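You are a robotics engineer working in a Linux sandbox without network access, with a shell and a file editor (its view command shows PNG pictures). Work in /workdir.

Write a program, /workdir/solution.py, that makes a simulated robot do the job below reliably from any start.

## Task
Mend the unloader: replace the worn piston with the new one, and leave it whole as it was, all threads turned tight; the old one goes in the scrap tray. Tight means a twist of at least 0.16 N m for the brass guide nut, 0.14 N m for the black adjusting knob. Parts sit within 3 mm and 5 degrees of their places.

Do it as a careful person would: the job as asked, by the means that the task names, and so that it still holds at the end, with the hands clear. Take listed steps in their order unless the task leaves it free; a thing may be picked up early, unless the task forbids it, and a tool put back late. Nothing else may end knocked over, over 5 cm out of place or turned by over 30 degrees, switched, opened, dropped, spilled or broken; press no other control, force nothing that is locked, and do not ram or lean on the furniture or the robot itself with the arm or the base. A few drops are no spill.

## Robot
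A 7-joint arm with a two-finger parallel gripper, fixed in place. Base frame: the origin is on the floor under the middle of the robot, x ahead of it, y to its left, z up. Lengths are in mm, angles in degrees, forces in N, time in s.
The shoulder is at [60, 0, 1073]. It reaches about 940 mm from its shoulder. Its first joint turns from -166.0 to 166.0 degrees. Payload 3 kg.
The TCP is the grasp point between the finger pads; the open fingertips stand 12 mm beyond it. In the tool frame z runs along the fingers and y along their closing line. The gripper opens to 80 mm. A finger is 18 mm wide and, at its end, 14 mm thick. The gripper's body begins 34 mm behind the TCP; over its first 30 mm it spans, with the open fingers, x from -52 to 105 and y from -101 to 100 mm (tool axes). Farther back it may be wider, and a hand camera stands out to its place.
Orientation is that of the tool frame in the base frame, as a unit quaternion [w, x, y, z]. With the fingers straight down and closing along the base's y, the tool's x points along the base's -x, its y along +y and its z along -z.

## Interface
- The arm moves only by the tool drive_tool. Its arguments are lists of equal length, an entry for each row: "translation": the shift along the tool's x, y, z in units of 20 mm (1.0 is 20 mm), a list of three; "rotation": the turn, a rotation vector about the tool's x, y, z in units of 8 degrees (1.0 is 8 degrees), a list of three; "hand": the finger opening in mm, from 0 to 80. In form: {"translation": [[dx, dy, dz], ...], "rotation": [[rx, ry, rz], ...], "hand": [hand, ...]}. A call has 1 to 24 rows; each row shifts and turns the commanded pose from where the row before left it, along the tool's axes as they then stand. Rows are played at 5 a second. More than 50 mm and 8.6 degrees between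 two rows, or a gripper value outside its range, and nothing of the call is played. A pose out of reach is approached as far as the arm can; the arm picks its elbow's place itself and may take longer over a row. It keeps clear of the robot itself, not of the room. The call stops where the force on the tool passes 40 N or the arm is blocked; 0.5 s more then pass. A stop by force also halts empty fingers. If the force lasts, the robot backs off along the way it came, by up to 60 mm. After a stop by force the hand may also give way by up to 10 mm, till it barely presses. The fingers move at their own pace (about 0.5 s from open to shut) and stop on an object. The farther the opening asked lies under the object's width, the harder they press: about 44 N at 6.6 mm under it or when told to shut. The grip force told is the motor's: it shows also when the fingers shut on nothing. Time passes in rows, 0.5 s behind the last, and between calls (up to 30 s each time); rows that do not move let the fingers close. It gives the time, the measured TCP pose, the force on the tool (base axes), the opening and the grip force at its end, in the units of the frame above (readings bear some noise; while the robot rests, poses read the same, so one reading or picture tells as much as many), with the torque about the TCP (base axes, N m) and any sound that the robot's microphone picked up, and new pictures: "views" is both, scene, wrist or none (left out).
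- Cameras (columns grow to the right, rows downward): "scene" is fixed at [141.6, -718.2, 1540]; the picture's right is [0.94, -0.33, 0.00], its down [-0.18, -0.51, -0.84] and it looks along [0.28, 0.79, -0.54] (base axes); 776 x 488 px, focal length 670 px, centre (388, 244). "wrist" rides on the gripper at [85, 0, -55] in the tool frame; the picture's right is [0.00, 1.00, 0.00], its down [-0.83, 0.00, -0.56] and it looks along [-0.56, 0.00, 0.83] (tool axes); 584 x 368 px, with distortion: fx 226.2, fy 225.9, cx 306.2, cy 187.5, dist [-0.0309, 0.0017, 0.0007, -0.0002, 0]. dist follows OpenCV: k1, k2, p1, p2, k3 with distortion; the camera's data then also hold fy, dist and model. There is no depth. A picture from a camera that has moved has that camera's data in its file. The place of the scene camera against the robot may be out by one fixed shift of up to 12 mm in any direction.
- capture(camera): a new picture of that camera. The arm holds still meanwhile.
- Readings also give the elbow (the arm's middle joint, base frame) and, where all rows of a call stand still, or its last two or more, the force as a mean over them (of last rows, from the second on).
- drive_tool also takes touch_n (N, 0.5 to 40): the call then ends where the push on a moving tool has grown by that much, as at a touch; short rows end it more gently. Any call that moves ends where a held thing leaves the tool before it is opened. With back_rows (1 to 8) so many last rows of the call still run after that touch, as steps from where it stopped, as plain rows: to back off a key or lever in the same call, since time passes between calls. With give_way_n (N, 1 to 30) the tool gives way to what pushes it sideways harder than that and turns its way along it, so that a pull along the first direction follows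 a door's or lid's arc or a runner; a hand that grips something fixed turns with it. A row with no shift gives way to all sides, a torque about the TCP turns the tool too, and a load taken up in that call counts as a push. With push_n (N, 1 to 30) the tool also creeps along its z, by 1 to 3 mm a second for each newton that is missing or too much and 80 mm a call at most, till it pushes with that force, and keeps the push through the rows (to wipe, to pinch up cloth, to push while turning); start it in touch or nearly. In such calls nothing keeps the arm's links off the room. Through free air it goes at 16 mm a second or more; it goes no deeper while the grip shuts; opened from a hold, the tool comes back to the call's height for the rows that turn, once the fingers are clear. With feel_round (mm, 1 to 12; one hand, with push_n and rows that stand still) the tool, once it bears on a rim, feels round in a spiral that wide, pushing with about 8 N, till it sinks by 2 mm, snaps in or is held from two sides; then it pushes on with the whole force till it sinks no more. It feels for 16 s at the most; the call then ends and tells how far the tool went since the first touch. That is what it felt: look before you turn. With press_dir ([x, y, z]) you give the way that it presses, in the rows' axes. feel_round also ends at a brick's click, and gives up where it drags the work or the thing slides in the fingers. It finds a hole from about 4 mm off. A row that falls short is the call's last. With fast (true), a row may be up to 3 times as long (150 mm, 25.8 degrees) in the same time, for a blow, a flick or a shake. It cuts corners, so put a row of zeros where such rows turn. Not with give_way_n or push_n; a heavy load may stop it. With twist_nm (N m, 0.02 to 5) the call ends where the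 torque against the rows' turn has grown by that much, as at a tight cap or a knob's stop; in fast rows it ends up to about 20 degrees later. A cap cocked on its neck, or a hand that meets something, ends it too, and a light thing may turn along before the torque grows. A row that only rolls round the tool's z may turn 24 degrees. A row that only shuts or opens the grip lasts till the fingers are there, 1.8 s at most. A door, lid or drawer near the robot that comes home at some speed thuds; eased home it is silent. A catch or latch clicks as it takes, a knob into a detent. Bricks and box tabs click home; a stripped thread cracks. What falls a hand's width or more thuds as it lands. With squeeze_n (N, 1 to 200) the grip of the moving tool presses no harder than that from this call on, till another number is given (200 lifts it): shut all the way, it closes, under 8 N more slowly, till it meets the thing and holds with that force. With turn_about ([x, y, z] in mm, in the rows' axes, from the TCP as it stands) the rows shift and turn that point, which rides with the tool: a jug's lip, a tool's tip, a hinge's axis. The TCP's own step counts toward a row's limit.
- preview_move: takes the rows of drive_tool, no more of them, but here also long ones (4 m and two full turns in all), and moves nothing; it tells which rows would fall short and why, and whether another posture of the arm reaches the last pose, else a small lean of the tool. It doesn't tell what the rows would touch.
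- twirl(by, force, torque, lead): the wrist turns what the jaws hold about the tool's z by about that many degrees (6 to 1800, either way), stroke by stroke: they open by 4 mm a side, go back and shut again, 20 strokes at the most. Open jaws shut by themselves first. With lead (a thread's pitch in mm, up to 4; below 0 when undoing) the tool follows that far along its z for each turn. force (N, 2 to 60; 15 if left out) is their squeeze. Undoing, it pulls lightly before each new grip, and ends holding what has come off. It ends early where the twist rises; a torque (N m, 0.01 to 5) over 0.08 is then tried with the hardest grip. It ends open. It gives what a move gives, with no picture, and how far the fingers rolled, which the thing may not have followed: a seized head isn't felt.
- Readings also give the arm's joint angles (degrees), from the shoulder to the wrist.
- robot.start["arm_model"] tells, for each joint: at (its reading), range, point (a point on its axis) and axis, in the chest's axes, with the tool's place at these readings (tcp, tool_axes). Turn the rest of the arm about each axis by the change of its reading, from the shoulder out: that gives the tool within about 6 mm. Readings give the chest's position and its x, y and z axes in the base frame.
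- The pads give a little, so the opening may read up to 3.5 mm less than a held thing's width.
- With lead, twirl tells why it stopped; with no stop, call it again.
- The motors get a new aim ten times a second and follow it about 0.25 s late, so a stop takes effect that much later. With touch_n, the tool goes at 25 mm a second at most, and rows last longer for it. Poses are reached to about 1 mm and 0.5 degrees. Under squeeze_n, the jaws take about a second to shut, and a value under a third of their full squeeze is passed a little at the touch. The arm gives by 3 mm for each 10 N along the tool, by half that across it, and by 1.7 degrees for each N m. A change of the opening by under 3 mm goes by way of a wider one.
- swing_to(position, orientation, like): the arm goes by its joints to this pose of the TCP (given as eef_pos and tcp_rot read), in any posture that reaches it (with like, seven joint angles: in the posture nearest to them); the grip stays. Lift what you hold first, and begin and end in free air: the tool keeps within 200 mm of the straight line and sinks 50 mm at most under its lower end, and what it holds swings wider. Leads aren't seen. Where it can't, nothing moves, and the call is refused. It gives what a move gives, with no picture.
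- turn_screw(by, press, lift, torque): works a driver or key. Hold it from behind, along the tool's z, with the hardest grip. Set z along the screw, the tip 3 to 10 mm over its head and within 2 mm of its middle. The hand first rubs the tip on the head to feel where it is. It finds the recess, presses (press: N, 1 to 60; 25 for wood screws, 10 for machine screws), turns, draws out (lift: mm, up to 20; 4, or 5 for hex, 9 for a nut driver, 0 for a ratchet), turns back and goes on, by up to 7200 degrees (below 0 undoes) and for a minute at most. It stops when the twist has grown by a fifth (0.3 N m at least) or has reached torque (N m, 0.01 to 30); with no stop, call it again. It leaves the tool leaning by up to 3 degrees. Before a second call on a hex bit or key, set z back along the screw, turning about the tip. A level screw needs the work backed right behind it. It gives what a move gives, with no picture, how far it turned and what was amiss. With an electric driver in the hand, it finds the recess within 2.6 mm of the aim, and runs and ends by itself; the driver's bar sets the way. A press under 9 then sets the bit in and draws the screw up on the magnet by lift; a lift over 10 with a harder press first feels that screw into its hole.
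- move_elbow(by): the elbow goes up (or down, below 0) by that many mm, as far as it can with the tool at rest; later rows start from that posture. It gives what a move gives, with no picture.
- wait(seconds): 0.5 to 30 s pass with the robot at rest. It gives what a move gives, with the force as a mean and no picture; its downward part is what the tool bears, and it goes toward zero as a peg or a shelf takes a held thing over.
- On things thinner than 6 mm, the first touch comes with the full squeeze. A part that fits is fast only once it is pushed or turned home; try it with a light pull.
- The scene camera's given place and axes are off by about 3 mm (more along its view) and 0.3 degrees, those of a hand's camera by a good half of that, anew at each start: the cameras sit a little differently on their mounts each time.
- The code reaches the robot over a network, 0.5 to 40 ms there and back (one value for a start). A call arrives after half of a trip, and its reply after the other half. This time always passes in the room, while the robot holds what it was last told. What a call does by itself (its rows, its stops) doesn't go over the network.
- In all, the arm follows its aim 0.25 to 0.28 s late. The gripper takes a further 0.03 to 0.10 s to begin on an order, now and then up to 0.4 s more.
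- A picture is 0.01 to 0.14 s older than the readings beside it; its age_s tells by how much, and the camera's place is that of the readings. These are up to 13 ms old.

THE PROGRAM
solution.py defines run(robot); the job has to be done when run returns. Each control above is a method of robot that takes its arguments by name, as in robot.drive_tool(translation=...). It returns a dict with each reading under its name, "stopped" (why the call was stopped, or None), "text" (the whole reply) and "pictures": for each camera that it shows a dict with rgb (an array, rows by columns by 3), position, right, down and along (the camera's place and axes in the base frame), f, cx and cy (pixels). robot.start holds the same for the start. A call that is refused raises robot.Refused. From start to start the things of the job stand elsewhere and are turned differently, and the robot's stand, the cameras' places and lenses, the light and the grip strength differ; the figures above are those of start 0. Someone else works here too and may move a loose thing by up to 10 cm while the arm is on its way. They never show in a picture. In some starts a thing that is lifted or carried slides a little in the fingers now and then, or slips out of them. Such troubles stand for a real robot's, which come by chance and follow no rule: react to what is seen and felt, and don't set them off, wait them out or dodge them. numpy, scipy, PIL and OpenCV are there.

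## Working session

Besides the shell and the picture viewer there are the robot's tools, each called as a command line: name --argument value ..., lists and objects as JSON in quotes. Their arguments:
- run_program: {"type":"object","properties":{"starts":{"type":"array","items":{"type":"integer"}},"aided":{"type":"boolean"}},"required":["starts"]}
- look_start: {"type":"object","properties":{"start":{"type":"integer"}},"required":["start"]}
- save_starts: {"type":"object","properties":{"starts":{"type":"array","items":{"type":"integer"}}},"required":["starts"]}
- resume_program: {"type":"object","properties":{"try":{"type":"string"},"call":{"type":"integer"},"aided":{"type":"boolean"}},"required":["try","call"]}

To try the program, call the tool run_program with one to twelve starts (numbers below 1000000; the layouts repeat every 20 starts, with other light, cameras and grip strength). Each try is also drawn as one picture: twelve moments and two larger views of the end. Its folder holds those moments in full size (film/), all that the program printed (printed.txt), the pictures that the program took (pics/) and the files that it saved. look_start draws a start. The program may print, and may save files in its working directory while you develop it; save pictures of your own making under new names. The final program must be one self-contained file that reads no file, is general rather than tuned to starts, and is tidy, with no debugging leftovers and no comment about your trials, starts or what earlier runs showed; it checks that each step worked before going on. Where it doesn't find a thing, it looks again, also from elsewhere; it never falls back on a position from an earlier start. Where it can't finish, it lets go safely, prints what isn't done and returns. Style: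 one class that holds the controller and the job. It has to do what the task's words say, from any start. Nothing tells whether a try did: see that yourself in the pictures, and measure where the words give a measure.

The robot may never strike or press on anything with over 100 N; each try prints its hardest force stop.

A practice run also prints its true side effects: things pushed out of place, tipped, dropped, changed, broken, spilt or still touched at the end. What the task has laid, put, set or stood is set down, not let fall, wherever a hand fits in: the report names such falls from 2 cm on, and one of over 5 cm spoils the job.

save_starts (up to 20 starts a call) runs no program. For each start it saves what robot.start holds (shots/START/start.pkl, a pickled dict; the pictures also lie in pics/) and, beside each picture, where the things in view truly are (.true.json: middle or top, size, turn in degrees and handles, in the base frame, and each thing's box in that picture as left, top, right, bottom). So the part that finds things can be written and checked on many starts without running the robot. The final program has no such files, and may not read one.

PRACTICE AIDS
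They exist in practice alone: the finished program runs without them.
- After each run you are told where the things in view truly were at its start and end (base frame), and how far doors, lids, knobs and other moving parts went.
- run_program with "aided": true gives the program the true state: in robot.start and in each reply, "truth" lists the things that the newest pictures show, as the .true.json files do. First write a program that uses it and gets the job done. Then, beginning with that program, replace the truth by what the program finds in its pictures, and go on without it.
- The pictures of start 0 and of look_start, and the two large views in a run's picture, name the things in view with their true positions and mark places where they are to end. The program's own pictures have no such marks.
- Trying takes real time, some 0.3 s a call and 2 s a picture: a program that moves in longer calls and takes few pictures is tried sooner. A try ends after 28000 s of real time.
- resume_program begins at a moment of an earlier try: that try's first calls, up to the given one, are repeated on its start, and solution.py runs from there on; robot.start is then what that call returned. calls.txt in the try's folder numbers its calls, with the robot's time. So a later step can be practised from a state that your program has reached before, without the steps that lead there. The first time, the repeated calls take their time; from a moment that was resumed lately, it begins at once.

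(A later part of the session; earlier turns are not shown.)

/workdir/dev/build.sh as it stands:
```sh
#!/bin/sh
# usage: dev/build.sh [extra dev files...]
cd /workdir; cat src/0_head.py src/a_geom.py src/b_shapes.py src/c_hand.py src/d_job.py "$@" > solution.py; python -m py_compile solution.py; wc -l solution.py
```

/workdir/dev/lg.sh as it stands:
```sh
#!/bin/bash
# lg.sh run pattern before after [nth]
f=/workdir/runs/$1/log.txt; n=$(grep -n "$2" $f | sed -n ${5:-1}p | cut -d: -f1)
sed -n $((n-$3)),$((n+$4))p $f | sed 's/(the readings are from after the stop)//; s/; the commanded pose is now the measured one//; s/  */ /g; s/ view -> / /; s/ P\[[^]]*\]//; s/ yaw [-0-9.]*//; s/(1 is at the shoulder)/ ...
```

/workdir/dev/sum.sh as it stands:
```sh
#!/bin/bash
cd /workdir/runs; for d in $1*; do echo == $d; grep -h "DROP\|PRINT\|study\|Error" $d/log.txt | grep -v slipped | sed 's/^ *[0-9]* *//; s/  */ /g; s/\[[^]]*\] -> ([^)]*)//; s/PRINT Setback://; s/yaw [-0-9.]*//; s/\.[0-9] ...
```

```bash
cd /workdir && dev/lg.sh 033_start341 "no longer" 14 3; ls runs/028_start401 runs/028_start409 | head -30
```

```text
 602 look 59 [ 0.1 1.6 196.4 0. 0.1] J 18 8 5 133 -1 39 24
 602 has_slid False m=0.58 [ 0.3 1.6 168.7] lean 0 hd 0 fit [ 1.1 1.5 163.1] lean 8 hd 179 TRUE [ -0.1 1.2 169.3] tilt 0 
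 616 lower [ -0. 0. 109.7 0. 0.4] 120 -> 4.1 [ -0.2 0. 113.8 0. 0.5] F[-0.2, -0.3, 0.0] Tz-0.01 w11.6 g41.9 
 618 > put_on new piston call 304
 621 look 60 [ 0.4 0.5 157.3 0. -0.2] J 18 13 5 134 -2 33 24
 621 sight new piston True s=0.36 [-0. -0. 85.4] lean 0 hd -1 TRUE [-1.1 0.2 86.3] tilt 0 
 621 > put_on nut call 308
 640 look 61 [-123.9 -360.9 156.5 0. -0.2] J -7 -4 -18 158 -3 26 -22
 640 sight nut True s=0.52 [-119.8 -360.5 11.5] lean 0 hd 60 TRUE [-119.9 -360.8 11.3] tilt 0 
 640 > pick_up nut call 313
 640 plan_grasp nut -> ([-119.8 -360.5 29. 0.5 0. ],29,30,20.0) 
 648 lower [-119.8 -360.5 49. 0.5 0. ] 2 -> -0.1 [-123.4 -361.6 48.9 0.5 -0.2] F[0.2, 0.2, -0.3] Tz0.0 w50.1 g0.1 
 649 look 62 [-123.4 -361.7 48.9 0.5 -0.2] J -14 18 -7 155 17 7 -38
 649 sight nut False s=0.00 TRUE [-102.9 -440.8 11.3] tilt 0 
 649 PRINT Setback: the nut is no longer where it was
 649 > put_on nut call 319
 656 look 63 [-122.9 -361. 153.8 0. -0.2] J -7 -4 -18 158 -2 25 -23
 656 sight nut False s=0.00 TRUE [-102.9 -440.8 11.3] tilt 0 
runs/028_start401:
calls.txt
film
film.png
pics
printed.txt
solution.py

runs/028_start409:
calls.txt
film
film.png
pics
printed.txt
solution.py
```

```bash
cd /workdir && dev/lg.sh 033_start341 "no longer" 14 1 2; cat dev/t20.py
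```

```text
 841 look 83 [-130.5 149.8 249.1 0.1 -0.1] J 141 10 -96 136 13 46 35
 841 search [(0.14, [-103.0, -441.0, 12.0], 0), (0.14, [-103.0, -441.0, 12.0], 0), (0.14, [-103.0, -440.0, 12.0], 0), (0.14, [-103.0, -440.0, 12.0], 0)] 9s
 879 look 84 [-104.5 -441.7 154.4 129.6 -0.1] J 105 -5 -139 148 -8 29 -157
 882 look 85 [-105.3 -440.2 153.7 44.7 -0.1] J 104 -5 -138 148 -7 28 -72
 886 look 86 [-104.8 -439.8 153.5 -40. -0.3] J 104 -5 -138 148 -8 28 13
 886 study nut [-103.4 -440.6] -> () s=0.24 [-102.6 -440.7 12. ] lean 2 hd -58 TRUE [-102.9 -440.8 11.3] tilt 0
 886 > pick_up nut call 398
 886 plan_grasp nut -> ([-102.6 -440.7 29.5 -57.6 0. ],29,30,20.0) 
 899 lower [-102.6 -440.7 49.5 -57.6 0. ] 2 -> -0.8 [-104.8 -441.2 48.7 -57.7 -0.1] F[-0.1, -0.1, -0.1] Tz0.03 w50.0 g0.0 
 900 look 87 [-104.8 -441.3 48.9 -57.7 -0.1] J 107 -28 -148 142 -47 20 59
 900 sight nut True s=0.44 [-103.2 -440.5 12. ] lean 0 hd -58 TRUE [-102.9 -440.8 11.3] tilt 0 
 903 lower [-103.2 -440.5 29.5 -57.6 0. ] 8 -> -0.7 [-104.8 -440.3 28.8 -57.7 -0.1] F[-0.2, 0.3, -0.6] Tz-0.04 w50.0 g0.0 
 904 look 88 [-104.8 -440.4 29. -57.7 -0.1] J 105 -33 -147 140 -57 21 66
 904 sight nut False s=0.20 TRUE [-102.9 -440.8 11.3] tilt 0 
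 904 PRINT Setback: the nut is no longer where it was
 918 > put_on nut call 412
from vu import *
tile([whole(U(a.split(':')[0],int(a.split(':')[1])),1.1) for a in sys.argv[1:]],2)
```

run_program --starts '[412,413,414,415,416,417,418,419,420,421,422,423]' --aided true

```text
start 412: the program ran to its end; ended at 729 s after 397 calls; force stops 0; side effects: none; picture: runs/034_start412/film.png
truly, at the start (base frame, mm): new piston middle [660.0, 10.0, 772.0], turned -90.0 degrees; black adjusting knob middle [640.0, 200.0, 823.0], turned -90.0 degrees; scrap top [570.0, 364.0, 726.0], turned -100.0 degrees; scrap tray middle [570.0, 364.0, 737.0], turned -100.0 degrees
truly, at the end (base frame, mm): black adjusting knob middle [640.0, 200.0, 823.0], turned -90.0 degrees; worn piston middle [571.0, 366.0, 772.0], turned -90.0 degrees; scrap top [570.0, 364.0, 726.0], turned -100.0 degrees; scrap tray middle [570.0, 364.0, 737.0], turned -100.0 degrees; unloader leaflet middle [867.0, 225.0, 855.0], turned -92.0 degrees
The unloader is mended.

start 413: the program ran to its end; ended at 1042 s after 553 calls; force stops 0; side effects: none; picture: runs/034_start413/film.png
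truly, at the start (base frame, mm): new piston middle [710.0, 110.0, 772.0], turned -90.0 degrees; black adjusting knob middle [690.0, 300.0, 823.0], turned -90.0 degrees; scrap top [651.0, 504.0, 726.0], turned -87.0 degrees
truly, at the end (base frame, mm): black adjusting knob middle [690.0, 300.0, 823.0], turned -89.0 degrees; worn piston middle [653.0, 506.0, 772.0], turned -90.0 degrees; scrap top [651.0, 504.0, 726.0], turned -87.0 degrees; unloader leaflet middle [901.0, 318.0, 855.0], turned -85.0 degrees; scrap tray middle [651.0, 504.0, 737.0], turned -87.0 degrees
Setback: the nut slipped out of the fingers
Setback: the collar is no longer where it was
The unloader is mended.

start 414: the program ran to its end; ended at 853 s after 466 calls; force stops 0; side effects: none; picture: runs/034_start414/film.png
truly, at the start (base frame, mm): new piston middle [560.0, 160.0, 772.0], turned -90.0 degrees; black adjusting knob middle [540.0, 350.0, 823.0], turned -90.0 degrees; scrap top [459.0, 510.0, 726.0], turned -93.0 degrees; unloader leaflet middle [744.0, 369.0, 855.0], turned -95.0 degrees; scrap tray middle [459.0, 510.0, 737.0], turned -93.0 degrees; drive isolator middle [836.0, 139.0, 1209.0], turned to 0.0 degrees (shut 0.0, open 90.0)
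truly, at the end (base frame, mm): black adjusting knob middle [540.0, 350.0, 823.0], turned -90.0 degrees; worn piston middle [459.0, 511.0, 772.0], turned -90.0 degrees; scrap top [459.0, 510.0, 726.0], turned -93.0 degrees; scrap tray middle [459.0, 510.0, 737.0], turned -93.0 degrees; unloader leaflet middle [744.0, 369.0, 855.0], turned -95.0 degrees
truly, parts that move: drive isolator turns from 0 (shut) to 90 (open) degrees: 0 at the start, 0 to 0 on the way, 0 at the end
Setback: the spring slipped out of the fingers
Setback: the collar is no longer where it was
Setback: the knob slipped out of the fingers
The unloader is mended.

start 415: the program ran to its end; ended at 757 s after 398 calls; force stops 1, the hardest at 40 N; side effects: none; picture: runs/034_start415/film.png
truly, at the start (base frame, mm): new piston middle [560.0, 160.0, 772.0], turned -90.0 degrees; black adjusting knob middle [540.0, 350.0, 823.0], turned -90.0 degrees; scrap top [462.0, 520.0, 726.0], turned -83.0 degrees; brass hose nipple middle [370.0, -112.0, 739.0], turned -50.0 degrees; brass hose union middle [510.0, -144.0, 737.0], turned -110.0 degrees; black spray gun middle [603.0, 13.0, 738.0], turned -80.0 degrees
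truly, at the end (base frame, mm): black adjusting knob middle [540.0, 350.0, 823.0], turned -90.0 degrees; worn piston middle [462.0, 523.0, 772.0], turned -90.0 degrees; scrap top [462.0, 520.0, 726.0], turned -83.0 degrees; scrap tray middle [462.0, 520.0, 737.0], turned -83.0 degrees; unloader leaflet middle [767.0, 425.0, 855.0], turned -91.0 degrees
The unloader is mended.

start 416: the program ran to its end; ended at 743 s after 403 calls; force stops 0; side effects: none; picture: runs/034_start416/film.png
truly, at the start (base frame, mm): new piston middle [560.0, 110.0, 772.0], turned -90.0 degrees; black adjusting knob middle [540.0, 300.0, 823.0], turned -90.0 degrees; scrap top [485.0, 493.0, 726.0], turned -119.0 degrees; unloader leaflet middle [756.0, 395.0, 855.0], turned -91.0 degrees; scrap tray middle [485.0, 493.0, 737.0], turned -119.0 degrees
truly, at the end (base frame, mm): black adjusting knob middle [540.0, 300.0, 823.0], turned -90.0 degrees; worn piston middle [485.0, 491.0, 772.0], turned -90.0 degrees; scrap top [485.0, 493.0, 726.0], turned -119.0 degrees; scrap tray middle [485.0, 493.0, 737.0], turned -119.0 degrees; unloader leaflet middle [756.0, 395.0, 855.0], turned -91.0 degrees
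The unloader is mended.

start 417: the program ran to its end; ended at 749 s after 397 calls; force stops 1, the hardest at 40 N; side effects: none; picture: runs/034_start417/film.png
truly, at the start (base frame, mm): new piston middle [560.0, 60.0, 772.0], turned -90.0 degrees; black adjusting knob middle [540.0, 250.0, 823.0], turned -90.0 degrees; scrap top [511.0, 441.0, 726.0], turned -85.0 degrees
truly, at the end (base frame, mm): black adjusting knob middle [540.0, 250.0, 823.0], turned -91.0 degrees; worn piston middle [512.0, 441.0, 772.0], turned -90.0 degrees; scrap top [511.0, 441.0, 726.0], turned -85.0 degrees; unloader leaflet middle [722.0, 343.0, 855.0], turned -90.0 degrees; scrap tray middle [511.0, 441.0, 737.0], turned -85.0 degrees
The unloader is mended.

start 418: the program ran to its end; ended at 730 s after 394 calls; force stops 0; side effects: none; picture: runs/034_start418/film.png
truly, at the start (base frame, mm): new piston middle [560.0, 110.0, 772.0], turned -90.0 degrees; black adjusting knob middle [540.0, 300.0, 823.0], turned -90.0 degrees; scrap top [440.0, 511.0, 726.0], turned -94.0 degrees; scrap tray middle [440.0, 511.0, 737.0], turned -94.0 degrees
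truly, at the end (base frame, mm): black adjusting knob middle [540.0, 300.0, 823.0], turned -90.0 degrees; worn piston middle [442.0, 513.0, 772.0], turned -90.0 degrees; scrap top [440.0, 511.0, 726.0], turned -94.0 degrees; unloader leaflet middle [751.0, 352.0, 855.0], turned -93.0 degrees; scrap tray middle [440.0, 511.0, 737.0], turned -94.0 degrees
The unloader is mended.

start 419: the program ran to its end; ended at 774 s after 403 calls; force stops 0; side effects: none; picture: runs/034_start419/film.png
truly, at the start (base frame, mm): new piston middle [610.0, 10.0, 772.0], turned -90.0 degrees; black adjusting knob middle [590.0, 200.0, 823.0], turned -90.0 degrees; scrap top [472.0, 408.0, 726.0], turned -71.0 degrees; brass hose nipple middle [420.0, -262.0, 739.0], turned -50.0 degrees; black spray gun middle [653.0, -137.0, 738.0], turned -80.0 degrees; brass hose union middle [560.0, -294.0, 737.0], turned -110.0 degrees
truly, at the end (base frame, mm): black adjusting knob middle [590.0, 200.0, 823.0], turned -89.0 degrees; worn piston middle [472.0, 410.0, 772.0], turned -90.0 degrees; scrap top [472.0, 408.0, 726.0], turned -71.0 degrees; scrap tray middle [472.0, 408.0, 737.0], turned -71.0 degrees; unloader leaflet middle [811.0, 291.0, 855.0], turned -88.0 degrees
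The unloader is mended.

start 420: the program ran to its end; ended at 772 s after 426 calls; force stops 0; side effects: none; picture: runs/034_start420/film.png
truly, at the start (base frame, mm): new piston middle [610.0, 10.0, 772.0], turned -90.0 degrees; black adjusting knob middle [590.0, 200.0, 823.0], turned -90.0 degrees; scrap top [486.0, 376.0, 726.0], turned -83.0 degrees; scrap tray middle [486.0, 376.0, 737.0], turned -83.0 degrees
truly, at the end (base frame, mm): black adjusting knob middle [590.0, 200.0, 823.0], turned -90.0 degrees; worn piston middle [487.0, 376.0, 772.0], turned -90.0 degrees; scrap top [486.0, 376.0, 726.0], turned -83.0 degrees; scrap tray middle [486.0, 376.0, 737.0], turned -83.0 degrees; unloader leaflet middle [808.0, 248.0, 855.0], turned -92.0 degrees
Setback: the spring is no longer where it was
The unloader is mended.

start 421: the program ran to its end; ended at 860 s after 470 calls; force stops 0; side effects: none; picture: runs/034_start421/film.png
truly, at the start (base frame, mm): new piston middle [560.0, 10.0, 772.0], turned -90.0 degrees; black adjusting knob middle [540.0, 200.0, 823.0], turned -90.0 degrees; scrap top [447.0, 409.0, 726.0], turned -87.0 degrees; brass hose nipple middle [370.0, -262.0, 739.0], turned -50.0 degrees; brass hose union middle [510.0, -294.0, 737.0], turned -110.0 degrees; black spray gun middle [603.0, -137.0, 738.0], turned -80.0 degrees
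truly, at the end (base frame, mm): black adjusting knob middle [540.0, 200.0, 823.0], turned -89.0 degrees; worn piston middle [447.0, 411.0, 772.0], turned -90.0 degrees; scrap top [447.0, 409.0, 726.0], turned -87.0 degrees; scrap tray middle [447.0, 409.0, 737.0], turned -87.0 degrees; unloader leaflet middle [744.0, 294.0, 855.0], turned -87.0 degrees
Setback: the spring slipped out of the fingers
The unloader is mended.

start 422: the program ran to its end; ended at 788 s after 430 calls; force stops 0; side effects: none; picture: runs/034_start422/film.png
truly, at the start (base frame, mm): new piston middle [610.0, 60.0, 772.0], turned -90.0 degrees; black adjusting knob middle [590.0, 250.0, 823.0], turned -90.0 degrees; scrap top [507.0, 454.0, 726.0], turned -105.0 degrees
truly, at the end (base frame, mm): black adjusting knob middle [590.0, 250.0, 823.0], turned -92.0 degrees; worn piston middle [509.0, 456.0, 772.0], turned -90.0 degrees; scrap top [507.0, 454.0, 726.0], turned -105.0 degrees; unloader leaflet middle [792.0, 325.0, 855.0], turned -86.0 degrees; scrap tray middle [507.0, 454.0, 737.0], turned -105.0 degrees
Setback: the nut slipped out of the fingers
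Setback: the spring slipped out of the fingers
The unloader is mended.

start 423: the program ran to its end; ended at 743 s after 393 calls; force stops 0; side effects: none; picture: runs/034_start423/film.png
truly, at the start (base frame, mm): new piston middle [610.0, 160.0, 772.0], turned -90.0 degrees; black adjusting knob middle [590.0, 350.0, 823.0], turned -90.0 degrees; scrap top [501.0, 553.0, 726.0], turned -124.0 degrees
truly, at the end (base frame, mm): black adjusting knob middle [590.0, 350.0, 823.0], turned -90.0 degrees; worn piston middle [502.0, 553.0, 772.0], turned -90.0 degrees; scrap top [501.0, 553.0, 726.0], turned -124.0 degrees; scrap tray middle [501.0, 553.0, 737.0], turned -124.0 degrees; unloader leaflet middle [789.0, 433.0, 855.0], turned -93.0 degrees
truly, parts that move: drive isolator turns from 0 (shut) to 90 (open) degrees: 0 at the start, 0 to 0 on the way, 0 at the end
The unloader is mended.
```

```bash
cd /workdir; dev/sum.sh 034; for r in 415 417; do grep -n "40 N\|passed\|force on the tool" runs/034_start$r/log.txt | cut -c1-420; done; grep -h " sight " runs/034_*/log.txt | sed 's/P\[[^]]*\]//' | awk '{n=$3; if($3=="new"||$3=="worn") n=$3" "$4; match($0,/s=[-0-9.]*/); s=substr($0,RSTART+2,RLENGTH-2); t=($0~/True/)?"T":"F"; a[n" "t]=a[n" "t]" "s} END{for(k in a) print k":"a[k]}' | while IFS=: read k v; do echo "$k: $(echo $v | tr ' ' '\n' | sort -n | head -14 | tr '\n' ' ')"; done | sort
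```

```text
== 034_start412
PRINT The unloader is mended.
== 034_start413
study nut  s=0.21 [-121. -292. 14] lean 88 hd 97 TRUE [-121. -291 15] tilt 90 
 the collar is no longer where it was
study collar  s=0.52 [-119 -62 5] lean 3 hd 129 TRUE [-119 -62 5] tilt 0 
PRINT The unloader is mended.
== 034_start414
study spring  s=0.41 [-119 -239 14] lean 2 hd -4 TRUE [-119 -240. 14] tilt 0 
 the collar is no longer where it was
study collar  s=0.53 [-158 -194 4] lean 2 hd 131 TRUE [-158 -195. 5] tilt 0 
PRINT The unloader is mended.
== 034_start415
PRINT The unloader is mended.
== 034_start416
PRINT The unloader is mended.
== 034_start417
PRINT The unloader is mended.
== 034_start418
PRINT The unloader is mended.
== 034_start419
PRINT The unloader is mended.
== 034_start420
 the spring is no longer where it was
study spring  s=0.37 [-174 -268 14. ] lean 3 hd 152 TRUE [-174 -268 14] tilt 0 
PRINT The unloader is mended.
== 034_start421
study spring  s=0.46 [ -84 -165 13] lean 1 hd 93 TRUE [ -84. -164 14] tilt 0 
PRINT The unloader is mended.
== 034_start422
PRINT The unloader is mended.
== 034_start423
PRINT The unloader is mended.
104: 317     * drive_tool stopped in row 15: the force on the tool passed its limit at 40 N (the readings are from after the stop); the commanded pose is now the measured one [-0.9, 0.4, 1.4] [0.03, 0.02, -0.02] call 162 {'touch_n': 4} [ 0.1  0.1 25.2] [-0. -0. -0.]
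104: 315     * drive_tool stopped in row 13: the force on the tool passed its limit at 40 N (the readings are from after the stop); the commanded pose is now the measured one [-0.9, -0.4, 0.8] [-0.03, -0.01, 0.01] call 160 {'touch_n': 4} [-0.1 -0.1 24.9] [ 0. -0. -0.]
collar F: 0.00 0.01 0.08 0.08 0.10 0.10 0.11 0.12 0.12 0.13 
collar T: 0.38 0.40 0.40 0.41 0.42 0.42 0.42 0.42 0.42 0.43 0.43 0.43 0.44 0.44 
knob T: 0.30 0.31 0.32 0.32 0.33 0.33 0.33 0.33 0.34 0.34 0.34 0.35 0.35 0.35 
new piston T: 0.20 0.23 0.24 0.24 0.25 0.25 0.26 0.27 0.27 0.27 0.28 0.30 0.30 0.30 
nut F: 0.03 0.06 0.12 0.13 
nut T: 0.26 0.30 0.32 0.35 0.36 0.36 0.37 0.37 0.37 0.37 0.38 0.38 0.38 0.38 
spring F: 0.00 0.00 0.00 0.00 0.00 0.00 0.00 0.00 0.00 0.00 0.00 0.00 0.00 
spring T: 0.31 0.31 0.36 0.37 0.39 0.41 0.41 0.42 0.43 0.43 0.43 0.43 0.43 0.44 
tray T: 0.49 0.50 0.53 0.54 0.54 0.54 0.55 0.55 0.55 0.55 0.56 0.57 
worn piston T: 0.37 0.37 0.38 0.39 0.39 0.39 0.40 0.40 0.40 0.41 0.41 0.41 0.41 0.41 
```

View /workdir/runs/034_start414/film.png

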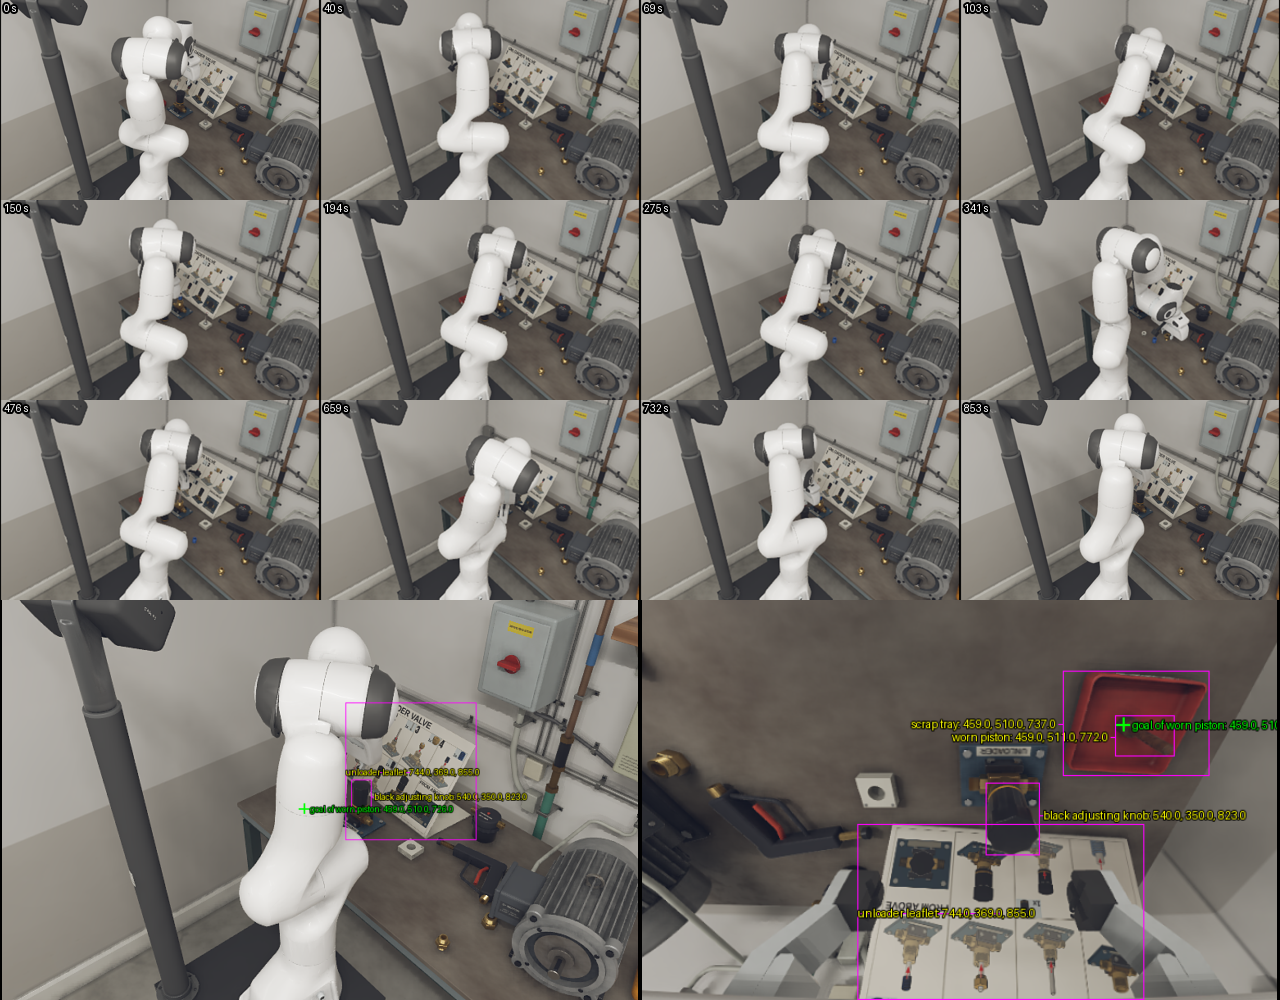

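```bash
cd /workdir && dev/lg.sh 034_start415 "passed its" 6 4; dev/lg.sh 034_start417 "passed its" 6 4; grep -h "lower.*-320" runs/034_*/log.txt | grep " 25 ->" | cut -c1-160
```

```text
 299 comes_free nut -> True [ 0.1 -0.7 107.5 154.6 -0. ] F[-0.5, 0.6, -0.9] Tz-0.02 w29.7 g30.5 
 299 > set_down call 155
 299 plan_set_down -> ([-120. -320. 0.],[-119.6 -319.7 31.4 0. 0. ]) 
 310 look 24 [-119.3 -319.5 192.3 -0.2 -0. ] J -126 24 125 161 -33 38 29
 310 has_slid False m=0.68 [-119.8 -319.9 172.4] lean 0 hd 60 fit [-119.5 -319.8 174.4] lean 0 hd 60 TRUE [-119.9 -319.8 174.3] tilt 0 
 310 spot_is_free [-120. -320. 0.] True 
 317 * drive_tool stopped in row 15: the force on the tool passed its limit at 40 N [-0.9, 0.4, 1.4] [0.03, 0.02, -0.02] call 162 {'touch_n': 4} [ 0.1 0.1 25.2] [-0. -0. -0.]
 321 lower [-119.6 -319.7 21.4 0. 0. ] 25 -> 8.3 [-118.6 -319. 29.7 -0.2 -0. ] F[-0.9, 0.4, 1.4] Tz-0.02 w29.7 g30.3 
 336 > take_off nut call 169
 340 look 25 [-120.4 -316. 170.6 -0.2 -0.3] J -5 -12 11 163 5 28 2
 340 sight nut True s=0.51 [-118.8 -318.8 11.5] lean 0 hd 60 TRUE [-118.9 -318.8 11.3] tilt 0 
 298 comes_free nut -> True [ -0. 0.1 107.6 155. 0.1] F[-0.4, -0.1, 0.0] Tz0.02 w29.4 g32.7 
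 298 > set_down call 153
 298 plan_set_down -> ([-120. -320. 0.],[-119.6 -320.3 30.1 0. 0. ]) 
 308 look 24 [-120.8 -319.3 189.1 -0.1 0.1] J -54 -20 48 161 26 35 -29
 308 has_slid False m=0.68 [-121.2 -318.9 170.5] lean 0 hd 60 fit [-120.5 -319. 170.8] lean 1 hd 60 TRUE [-120.7 -319.1 171.1] tilt 0 
 308 spot_is_free [-120. -320. 0.] True 
 315 * drive_tool stopped in row 13: the force on the tool passed its limit at 40 N [-0.9, -0.4, 0.8] [-0.03, -0.01, 0.01] call 160 {'touch_n': 4} [-0.1 -0.1 24.9] [ 0. -0. -0.]
 318 lower [-119.6 -320.3 20.1 0. 0. ] 25 -> 9.5 [-119.9 -319.8 29.6 -0.1 0.1] F[-0.9, -0.4, 0.8] Tz0.01 w29.4 g32.2 
 321 > take_off nut call 162
 325 look 25 [-120.1 -320.3 169.1 0.1 0.2] J -61 -16 55 161 26 31 -29
 325 sight nut True s=0.50 [-120.5 -319.9 11.5] lean 0 hd 60 TRUE [-119.7 -320. 11.1] tilt 0 
 315  lower [-119.  -320.    20.2    0.     0. ] 25 -> 9.5 [-118.7 -319.7   29.7   -0.2    0. ] F[-0.2, 0.3, 0.4] Tz0.02 w29.4 g32.6 
 314  lower [-119.4 -320.3   19.7    0.     0. ] 25 -> 9.7 [-119.5 -319.8   29.4    0.1   -0.2] F[-0.3, 0.1, 0.9] Tz0.02 w29.3 g33.5 
 348  lower [-119.9 -320.4   22.     0.     0. ] 25 -> 9.9 [-120.9 -320.3   31.9   -0.3   -0. ] F[0.6, -0.1, -0.4] Tz-0.03 w29.4 g36.7 
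 304  lower [-119.5 -319.7   21.1    0.     0. ] 25 -> 8.4 [-118.6 -320.6   29.5    0.3   -0. ] F[-0.2, 0.2, 1.2] Tz0.0 w29.5 g34.6 
 318  lower [-119.6 -320.3   20.1    0.     0. ] 25 -> 9.5 [-119.9 -319.8   29.6   -0.1    0.1] F[-0.9, -0.4, 0.8] Tz0.01 w29.4 g32.2 
 308  lower [-120.7 -320.3   21.1    0.     0. ] 25 -> 9.1 [-121.  -320.4   30.2   -0.     0. ] F[-0.5, -0.6, 0.7] Tz-0.05 w29.3 g31.2 
 345  lower [-119.4 -320.4   19.8    0.     0. ] 25 -> 9.5 [-119.2 -320.3   29.3   -0.2   -0.1] F[0.4, -0.2, 0.6] Tz-0.02 w29.9 g31.6 
 306  lower [-120. -320.   19.    0.    0.] 25 -> 10.2 [-119.5 -319.7   29.2   -0.1   -0.3] F[-0.2, -0.2, 0.3] Tz0.03 w29.5 g33.3 
 348  lower [-119.8 -319.8   19.1    0.     0. ] 25 -> 9.9 [-119.  -320.6   29.     0.2   -0.1] F[-0.9, 0.2, -0.5] Tz-0.02 w29.7 g30.6 
 318  lower [-120.7 -319.8   20.5    0.     0. ] 25 -> 9.1 [-120.2 -320.1   29.6    0.3   -0. ] F[-0.4, -0.8, 0.6] Tz0.02 w29.4 g30.8 
```

```bash
cd /workdir && rm -rf dev/src_034 && cp -r src dev/src_034 && df -h /workdir | tail -1 && dev/build.sh dev/spy.py dev/drop.py
```

```text
/dev/vda        252G  8.3G   73G  11% /
1340 solution.py
```

run_program --starts '[332,333,334,335,336,337,338,339]' --aided true

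```text
start 332: the program ran to its end; ended at 1312 s after 675 calls; force stops 0; side effects: uv guide was dropped, not set down; uv piston was dropped, not set down; uv wheel was dropped, not set down; picture: runs/035_start332/film.png
truly, at the start (base frame, mm): new piston middle [660.0, 10.0, 772.0], turned -90.0 degrees; black adjusting knob middle [640.0, 200.0, 823.0], turned -90.0 degrees; scrap top [570.0, 364.0, 726.0], turned -100.0 degrees; scrap tray middle [570.0, 364.0, 737.0], turned -100.0 degrees
truly, at the end (base frame, mm): black adjusting knob middle [640.0, 200.0, 823.0], turned -48.0 degrees; worn piston middle [572.0, 366.0, 772.0], turned -90.0 degrees; scrap top [570.0, 364.0, 726.0], turned -100.0 degrees; scrap tray middle [570.0, 364.0, 737.0], turned -100.0 degrees; unloader leaflet middle [867.0, 224.0, 855.0], turned -92.0 degrees
The unloader is mended.

start 333: the program crashed; ended at 1273 s after 631 calls; force stops 0; side effects: none; picture: runs/035_start333/film.png
truly, at the start (base frame, mm): new piston middle [710.0, 110.0, 772.0], turned -90.0 degrees; black adjusting knob middle [690.0, 300.0, 823.0], turned -90.0 degrees; scrap top [651.0, 504.0, 726.0], turned -87.0 degrees; brass hose nipple middle [520.0, -162.0, 739.0], turned -50.0 degrees; brass hose union middle [660.0, -194.0, 737.0], turned -110.0 degrees; black spray gun middle [753.0, -37.0, 738.0], turned -80.0 degrees
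truly, at the end (base frame, mm): new piston middle [691.0, 300.0, 808.0], turned 103.0 degrees; blue spring middle [666.0, 253.0, 744.0], turned -89.0 degrees; white thrust collar middle [571.0, 140.0, 727.0], turned -90.0 degrees; brass guide nut middle [690.0, 300.0, 800.0], turned 150.0 degrees; black adjusting knob middle [570.0, 379.0, 761.0], turned 112.0 degrees; worn piston middle [652.0, 507.0, 772.0], turned -89.0 degrees; scrap top [651.0, 504.0, 726.0], turned -87.0 degrees; unloader leaflet middle [901.0, 318.0, 855.0], turned -85.0 degrees; scrap tray middle [651.0, 504.0, 737.0], turned -87.0 degrees; black filter housing middle [920.0, 16.0, 766.0], turned -90.0 degrees; black spray gun middle [753.0, -37.0, 738.0], turned -80.0 degrees
DEV ABORT Setback: the hand has no room at the spring

start 334: the program crashed; ended at 1416 s after 721 calls; force stops 1, the hardest at 40 N; side effects: none; picture: runs/035_start334/film.png
truly, at the start (base frame, mm): new piston middle [560.0, 160.0, 772.0], turned -90.0 degrees; black adjusting knob middle [540.0, 350.0, 823.0], turned -90.0 degrees; scrap top [459.0, 510.0, 726.0], turned -93.0 degrees; brass hose union middle [510.0, -144.0, 737.0], turned -110.0 degrees; black spray gun middle [603.0, 13.0, 738.0], turned -80.0 degrees; brass hose nipple middle [370.0, -112.0, 739.0], turned -50.0 degrees; black filter housing middle [770.0, 67.0, 766.0], turned -90.0 degrees
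truly, at the end (base frame, mm): new piston middle [540.0, 350.0, 808.0], turned -119.0 degrees; blue spring middle [539.0, 350.0, 825.0], turned -90.0 degrees; white thrust collar middle [525.0, 290.0, 735.0], turned 28.0 degrees; brass guide nut middle [540.0, 350.0, 800.0], turned -30.0 degrees; black adjusting knob middle [421.0, 150.0, 761.0], turned 112.0 degrees; worn piston middle [460.0, 512.0, 772.0], turned -90.0 degrees; scrap top [459.0, 510.0, 726.0], turned -93.0 degrees; unloader leaflet middle [744.0, 369.0, 855.0], turned -95.0 degrees; scrap tray middle [459.0, 510.0, 737.0], turned -93.0 degrees; black filter housing middle [770.0, 67.0, 766.0], turned -90.0 degrees; black spray gun middle [603.0, 13.0, 738.0], turned -80.0 degrees
DEV ABORT Setback: the hand has no room at the collar

start 335: the program ran to its end; ended at 1014 s after 539 calls; force stops 0; side effects: uv worn was dropped, not set down; picture: runs/035_start335/film.png
truly, at the start (base frame, mm): new piston middle [560.0, 160.0, 772.0], turned -90.0 degrees; black adjusting knob middle [540.0, 350.0, 823.0], turned -90.0 degrees; scrap top [462.0, 520.0, 726.0], turned -83.0 degrees; black spray gun middle [603.0, 13.0, 738.0], turned -80.0 degrees
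truly, at the end (base frame, mm): black adjusting knob middle [540.0, 350.0, 823.0], turned -91.0 degrees; worn piston middle [463.0, 521.0, 772.0], turned -90.0 degrees; scrap top [462.0, 520.0, 726.0], turned -83.0 degrees; scrap tray middle [462.0, 520.0, 737.0], turned -83.0 degrees; unloader leaflet middle [767.0, 425.0, 855.0], turned -91.0 degrees
The unloader is mended.

start 336: the program ran to its end; ended at 2004 s after 1056 calls; force stops 0; side effects: none; picture: runs/035_start336/film.png
truly, at the start (base frame, mm): new piston middle [560.0, 110.0, 772.0], turned -90.0 degrees; black adjusting knob middle [540.0, 300.0, 823.0], turned -90.0 degrees; scrap top [485.0, 493.0, 726.0], turned -119.0 degrees; scrap tray middle [485.0, 493.0, 737.0], turned -119.0 degrees
truly, at the end (base frame, mm): black adjusting knob middle [540.0, 300.0, 823.0], turned -91.0 degrees; worn piston middle [487.0, 491.0, 772.0], turned -90.0 degrees; scrap top [485.0, 493.0, 726.0], turned -119.0 degrees; scrap tray middle [485.0, 493.0, 737.0], turned -119.0 degrees; unloader leaflet middle [756.0, 395.0, 855.0], turned -91.0 degrees
The unloader is mended.

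start 337: the program ran to its end; ended at 1266 s after 630 calls; force stops 0; side effects: uv worn was dropped, not set down; picture: runs/035_start337/film.png
truly, at the start (base frame, mm): new piston middle [560.0, 60.0, 772.0], turned -90.0 degrees; black adjusting knob middle [540.0, 250.0, 823.0], turned -90.0 degrees; scrap top [511.0, 441.0, 726.0], turned -85.0 degrees; brass hose nipple middle [370.0, -212.0, 739.0], turned -50.0 degrees; brass hose union middle [510.0, -244.0, 737.0], turned -110.0 degrees; black spray gun middle [603.0, -87.0, 738.0], turned -80.0 degrees
truly, at the end (base frame, mm): black adjusting knob middle [540.0, 250.0, 823.0], turned 43.0 degrees; worn piston middle [518.0, 397.0, 772.0], turned -90.0 degrees; scrap top [511.0, 441.0, 726.0], turned -85.0 degrees; unloader leaflet middle [722.0, 343.0, 855.0], turned -90.0 degrees; scrap tray middle [511.0, 441.0, 737.0], turned -85.0 degrees
The unloader is mended.

start 338: the program ran to its end; ended at 1049 s after 556 calls; force stops 1, the hardest at 40 N; side effects: uv worn was dropped, not set down; picture: runs/035_start338/film.png
truly, at the start (base frame, mm): new piston middle [560.0, 110.0, 772.0], turned -90.0 degrees; black adjusting knob middle [540.0, 300.0, 823.0], turned -90.0 degrees; scrap top [440.0, 511.0, 726.0], turned -94.0 degrees
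truly, at the end (base frame, mm): black adjusting knob middle [540.0, 300.0, 823.0], turned 87.0 degrees; worn piston middle [441.0, 511.0, 772.0], turned -90.0 degrees; scrap top [440.0, 511.0, 726.0], turned -94.0 degrees; unloader leaflet middle [752.0, 353.0, 855.0], turned -93.0 degrees; scrap tray middle [440.0, 511.0, 737.0], turned -94.0 degrees
The unloader is mended.

start 339: the program ran to its end; ended at 1111 s after 562 calls; force stops 0; side effects: none; picture: runs/035_start339/film.png
truly, at the start (base frame, mm): new piston middle [610.0, 10.0, 772.0], turned -90.0 degrees; black adjusting knob middle [590.0, 200.0, 823.0], turned -90.0 degrees; scrap top [472.0, 408.0, 726.0], turned -71.0 degrees; brass hose nipple middle [420.0, -262.0, 739.0], turned -50.0 degrees; black spray gun middle [653.0, -137.0, 738.0], turned -80.0 degrees
truly, at the end (base frame, mm): black adjusting knob middle [590.0, 200.0, 823.0], turned 180.0 degrees; worn piston middle [473.0, 409.0, 736.0], turned 44.0 degrees; scrap top [472.0, 408.0, 726.0], turned -71.0 degrees; scrap tray middle [472.0, 408.0, 737.0], turned -71.0 degrees; unloader leaflet middle [811.0, 291.0, 855.0], turned -88.0 degrees
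The unloader is mended.
```

```bash
cd /workdir; dev/sum.sh 035 14
```

```text
== 035_start332
DROP collar [ -0 -0 166] call 87
DROP spring [-114 -229 177] call 122
study spring  s=0.42 [-111 -226 14] lean 2 hd 150 TRUE [-110 -225 14] tilt 0 
DROP new piston [ 16 -145 198] call 237
study new piston  s=0.34 [ 18 -56 13] lean 93 hd -94 TRUE [ 17 -73 13] tilt 88 
 the new piston does not come to rest where it should
study new piston  s=0.36 [-149 -119 9] lean 95 hd -1 TRUE [-149 -119 10] tilt 95 
DROP nut [ -82 -222 191] call 393
study nut  s=0.31 [ -66 -191 13] lean 90 hd -151 TRUE [ -66 -191 15] tilt 90 
DROP knob [-95 0 225] call 605
PRINT The unloader is mended.
== 035_start333
DROP nut [ -93 -251 190] call 162
study nut  s=0.33 [ -45 -289. 11] lean 178 hd -124 TRUE [ -46 -288 11] tilt 180 
study nut  s=0.32 [-155 -360 11] lean 1 hd 124 TRUE [-155 -360 11] tilt 0 
DROP new piston [ 21 -189 116] call 344
DROP nut [ -85 -196 188] call 394
study nut  s=0.40 [ -84 -196 12. ] lean 2 hd -50 TRUE [ -84 -196 11] tilt 0 
DROP spring [-19 -40 176. ] call 509
study spring  s=0.37 [-24. -46 22] lean 2 hd -0 TRUE [-24 -46 22] tilt 0 
DROP knob [-118 -0 122] call 551
 the hand has no room at the spring
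study spring  s=0.36 [-24 -46 21] lean 2 hd -2 TRUE [-24 -46 22] tilt 0 
 the hand has no room at the spring
study spring  s=0.38 [-23 -46 22] lean 1 hd -6 TRUE [-24 -46 22] tilt 0 
 the hand has no room at the spring
== 035_start334
DROP worn piston [ -2 0 159] call 183
DROP nut [ -64. -166 188. ] call 248
study nut  s=0.41 [ -65 -171 11] lean 1 hd 9 TRUE [ -66 -171 11] tilt 0 
DROP collar [ 0 -0 173] call 379
study collar  s=0.52 [-15 -60. 13] lean 3 hd 148 TRUE [-15 -59 13] tilt 0 
 something is in the way of the collar
study collar  s=0.47 [-15 -59 13] lean 1 hd 49 TRUE [-15 -59 13] tilt 0 
 something is in the way of the collar
study collar  s=0.43 [-15 -59 13] lean 3 hd 162 TRUE [-15 -59 13] tilt 0 
 the hand has no room at the collar
study collar  s=0.52 [-15 -59 13] lean 1 hd 7 TRUE [-15 -59 13] tilt 0 
 something is in the way of the collar
study collar  s=0.47 [-15 -59 13] lean 3 hd 137 TRUE [-15 -59 13] tilt 0 
 something is in the way of the collar
== 035_start335
DROP spring [ -53 -105 178] call 108
study spring  s=0.47 [-49. -98 14] lean 1 hd 32 TRUE [-48 -98 14] tilt 0 
DROP nut [-121. -240 180] call 178
study nut  s=0.37 [-122 -240 11] lean 1 hd 120 TRUE [-122 -241 11] tilt 0 
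DROP worn piston [-76 171 189. ] call 218
study worn piston  s=0.34 [-76 170 50] lean 0 hd -3 TRUE [-77 171. 50] tilt 0 
DROP nut [ -82 -165 190] call 287
study nut  s=0.42 [ -87 -172 11] lean 1 hd -78 TRUE [ -87 -173. 11] tilt 0 
DROP spring [ -1 0 159] call 404
DROP collar [-118 -160 59] call 444
PRINT The unloader is mended.
== 035_start336
DROP collar [-25 -34. 175] call 89
study collar  s=0.38 [ 44 -143 13] lean 90 hd 41 TRUE [ 45 -143 12] tilt 90 
DROP spring [ -0 -0 154] call 186
DROP worn piston [-52 191 136] call 273
study worn piston  s=0.34 [-53. 190 50] lean 0 hd 3 TRUE [-53. 191 50] tilt 0 
DROP new piston [ 11 -101 198. ] call 317
study new piston  s=0.28 [-13 -54 13] lean 87 hd 138 TRUE [-13. -54 14] tilt 87 
 something is in the way of the new piston
study new piston  s=0.24 [-13 -54 14] lean 87 hd 138 TRUE [-13. -54 14] tilt 87 
 something is in the way of the new piston
study new piston  s=0.23 [-13 -54 14] lean 87 hd 138 TRUE [-13. -54 14] tilt 87 
DROP spring [-39 -43 177] call 619
study spring  s=0.27 [-83 33 10] lean 95 hd 74 TRUE [-84. 33 11] tilt 90 
 something is in the way of the spring
== 035_start337
DROP spring [ -6 -12 178. ] call 112
DROP nut [-21 -55 191] call 176
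study nut  s=0.29 [-205 -73 14] lean 89 hd 174 TRUE [-206 -73. 15. ] tilt 90 
DROP worn piston [-22. 160 198] call 296
study worn piston  s=0.33 [-22 147 50] lean 0 hd 1 TRUE [-22 147 50. ] tilt 0 
DROP collar [-120 -159 114] call 459
DROP knob [-119 -0 125] call 505
study knob  s=0.40 [-205 -54. 24] lean 88 hd -102 TRUE [-205 -54. 25. ] tilt 88 
PRINT The unloader is mended.
== 035_start338
DROP spring [ -53 -105 175] call 107
study spring  s=0.47 [ -50 -103. 14. ] lean 2 hd 80 TRUE [ -49 -102 14] tilt 0 
DROP worn piston [-99 211 170] call 201
study worn piston  s=0.33 [-99 211 50] lean 0 hd -3 TRUE [-99 211 50] tilt 0 
DROP new piston [ 20. -189 173] call 243
study new piston  s=0.36 [ 103 -192 9] lean 95 hd 25 TRUE [ 103 -193 10] tilt 95 
DROP knob [ -0 -0 167] call 485
PRINT The unloader is mended.
== 035_start339
DROP knob [-108 0 228] call 67
study knob  s=0.36 [-107 -0 39] lean 1 hd 40 TRUE [-108. -0 39] tilt 0 
DROP nut [ -41 -111 191] call 175
study nut  s=0.43 [ -38 -104 11] lean 2 hd 166 TRUE [ -37 -103 11] tilt 0 
DROP worn piston [-82 149 197] call 217
study worn piston  s=0.20 [-92 33 9] lean 95 hd -63 TRUE [-93. 34 10] tilt 95 
study worn piston  s=0.09 [-0 -9 92] lean 34 hd -62 TRUE [-93. 34 10] tilt 95 
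study worn piston  s=0.14 [ 20 -18 60] lean 125 hd -41 TRUE [-93. 34 10] tilt 95 
study worn piston  none TRUE [-93. 34 10] tilt 95 
DROP knob [-109 -0 110] call 443
study knob  s=0.38 [-123 -67 24] lean 87 hd -130 TRUE [-123 -67 25] tilt 88 
PRINT The unloader is mended.
```

```bash
cd /workdir && W=200 dev/lg.sh 035_start332 "does not come to rest" 16 22 | grep -v "look\|search"; ls runs/035_start332 | grep -v "^v"; cat runs/035_start332/printed.txt
```

```text
 497 study new piston [ 17.6 -73.9] -> () s=0.34 [ 18.9 -56.8 13.4] lean 93 hd -94 TRUE [ 17.1 -73.7 13.3] tilt 88
 497 > pick_up new piston call 264
 497 plan_grasp new piston -> ([ 17.7 -74.7 18.2 86.1 -15. ],64,12,20.0) 
 514 lower [ 17.7 -74.7 54.1 86.1 -15. ] 2 -> -1.2 [ 18.4 -75.5 52.9 86.1 -15. ] F[-0.7, -0.3, -0.4] Tz0.0 w32.2 g0.0 
 514 sight new piston True s=0.40 [ 18.7 -51.6 13.4] lean 93 hd -94 TRUE [ 17.1 -73.7 13.3] tilt 88 
 518 lower [ 17.5 -69.5 18.2 86.1 -15. ] 8 -> 1.4 [ 18.9 -70.1 19.6 86.1 -15. ] F[-0.2, -0.7, 1.3] Tz0.03 w32.2 g0.1 
 519 sight new piston True s=0.25 [ 18.7 -51.7 13.4] lean 93 hd -95 TRUE [ 17.1 -73.7 13.3] tilt 88 
 520 close_fingers new piston 12 -> None [ 18.6 -69.6 19.8 86.2 -15.1] F[-0.5, 0.5, 0.0] Tz0.05 w11.5 g34.9 
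 520 > set_down call 275
 520 plan_set_down -> ([-150. -100. 0.],[-147.8 -102.2 66. -45. 65. ]) 
 536 has_slid False m=0.29 [-150.3 -98.9 172.7] lean 14 hd 136 fit [-150.4 -98.8 175.8] lean 13 hd 136 TRUE [-152.9 -95.7 195.3] tilt 168 
 546 lower [-147.8 -102.2 56. -45. 65. ] 25 -> 0.2 [-147.6 -101.2 56.2 -44.8 64.8] F[1.2, 0.3, -1.0] Tz0.0 w11.5 g35.0 
 546 PRINT Setback: the new piston does not come to rest where it should
 546 > set_down call 283
 546 plan_set_down -> ([-120. -120. 0.],[-116.9 -120. 66. 0. 65. ]) 
 560 has_slid False m=0.33 [-120.2 -119.9 171.5] lean 14 hd -180 fit [-119. -119.9 173.6] lean 10 hd -180 TRUE [-123.9 -119.7 193.3] tilt 168 
 570 lower [-116.9 -120. 56. 0. 65. ] 25 -> 2.1 [-117.1 -120.5 58.1 -0. 64.7] F[0.0, -0.2, -1.2] Tz0.03 w11.5 g34.9 
 571 > put_on new piston call 294
 579 sight new piston False s=0.19 TRUE [-149.9 -119.7 10.3] tilt 95 
 581 sight new piston False s=-0.01 TRUE [-149.9 -119.7 10.3] tilt 95 
 584 sight new piston False s=0.03 TRUE [-149.9 -119.7 10.3] tilt 95 
 587 sight new piston False s=-0.00 TRUE [-149.9 -119.7 10.3] tilt 95 
aim.txt
calls.txt
film
film.png
log.txt
pics
printed.txt
solution.py
The unloader is mended.
```

```bash
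cd /workdir && grep -h -B4 "something is in the way" runs/035_start33[46]/log.txt | grep -v "> \|look\|PRINT\|^--" | sed 's/(the readings are from after the stop)//; s/; the commanded pose is now the measured one//; s/  */ /g' | cut -c1-190 | head -40; grep -h "heard" runs/035_start332/log.txt | sed 's/  */ /g' | cut -c1-160
```

```text
 857 * drive_tool stopped in row 7: the force on the tool passed its limit at 40 N [-0.1, 0.1, 0.1] [0.04, -0.03, -0.03] call 444 {'touch_n': 4} [ 2. -0.1 7.8] [0. 0. 0.]
 226 * drive_tool heard: thud [0.2, 0.9, -0.7] [0.0, -0.01, -0.01] call 121 {} [ 113.6 -227.3 0.1] [-0. -0. 0.]
 433 * drive_tool heard: thud, thud [-0.3, 0.6, 0.3] [0.03, -0.01, -0.04] call 236 {} [ 4.8 43.8 0. ] [-0. 0. -0.]
 779 * drive_tool heard: thud [0.0, 0.2, -0.6] [-0.01, 0.01, -0.02] call 392 {} [-65.8 76.6 0.1] [ -0. 0. -45.4]
1188 * drive_tool heard: thud [0.1, -0.2, 0.0] [0.0, 0.01, -0.01] call 604 {} [-23.1 -5.1 0. ] [ 0. -0. -31.4]
```

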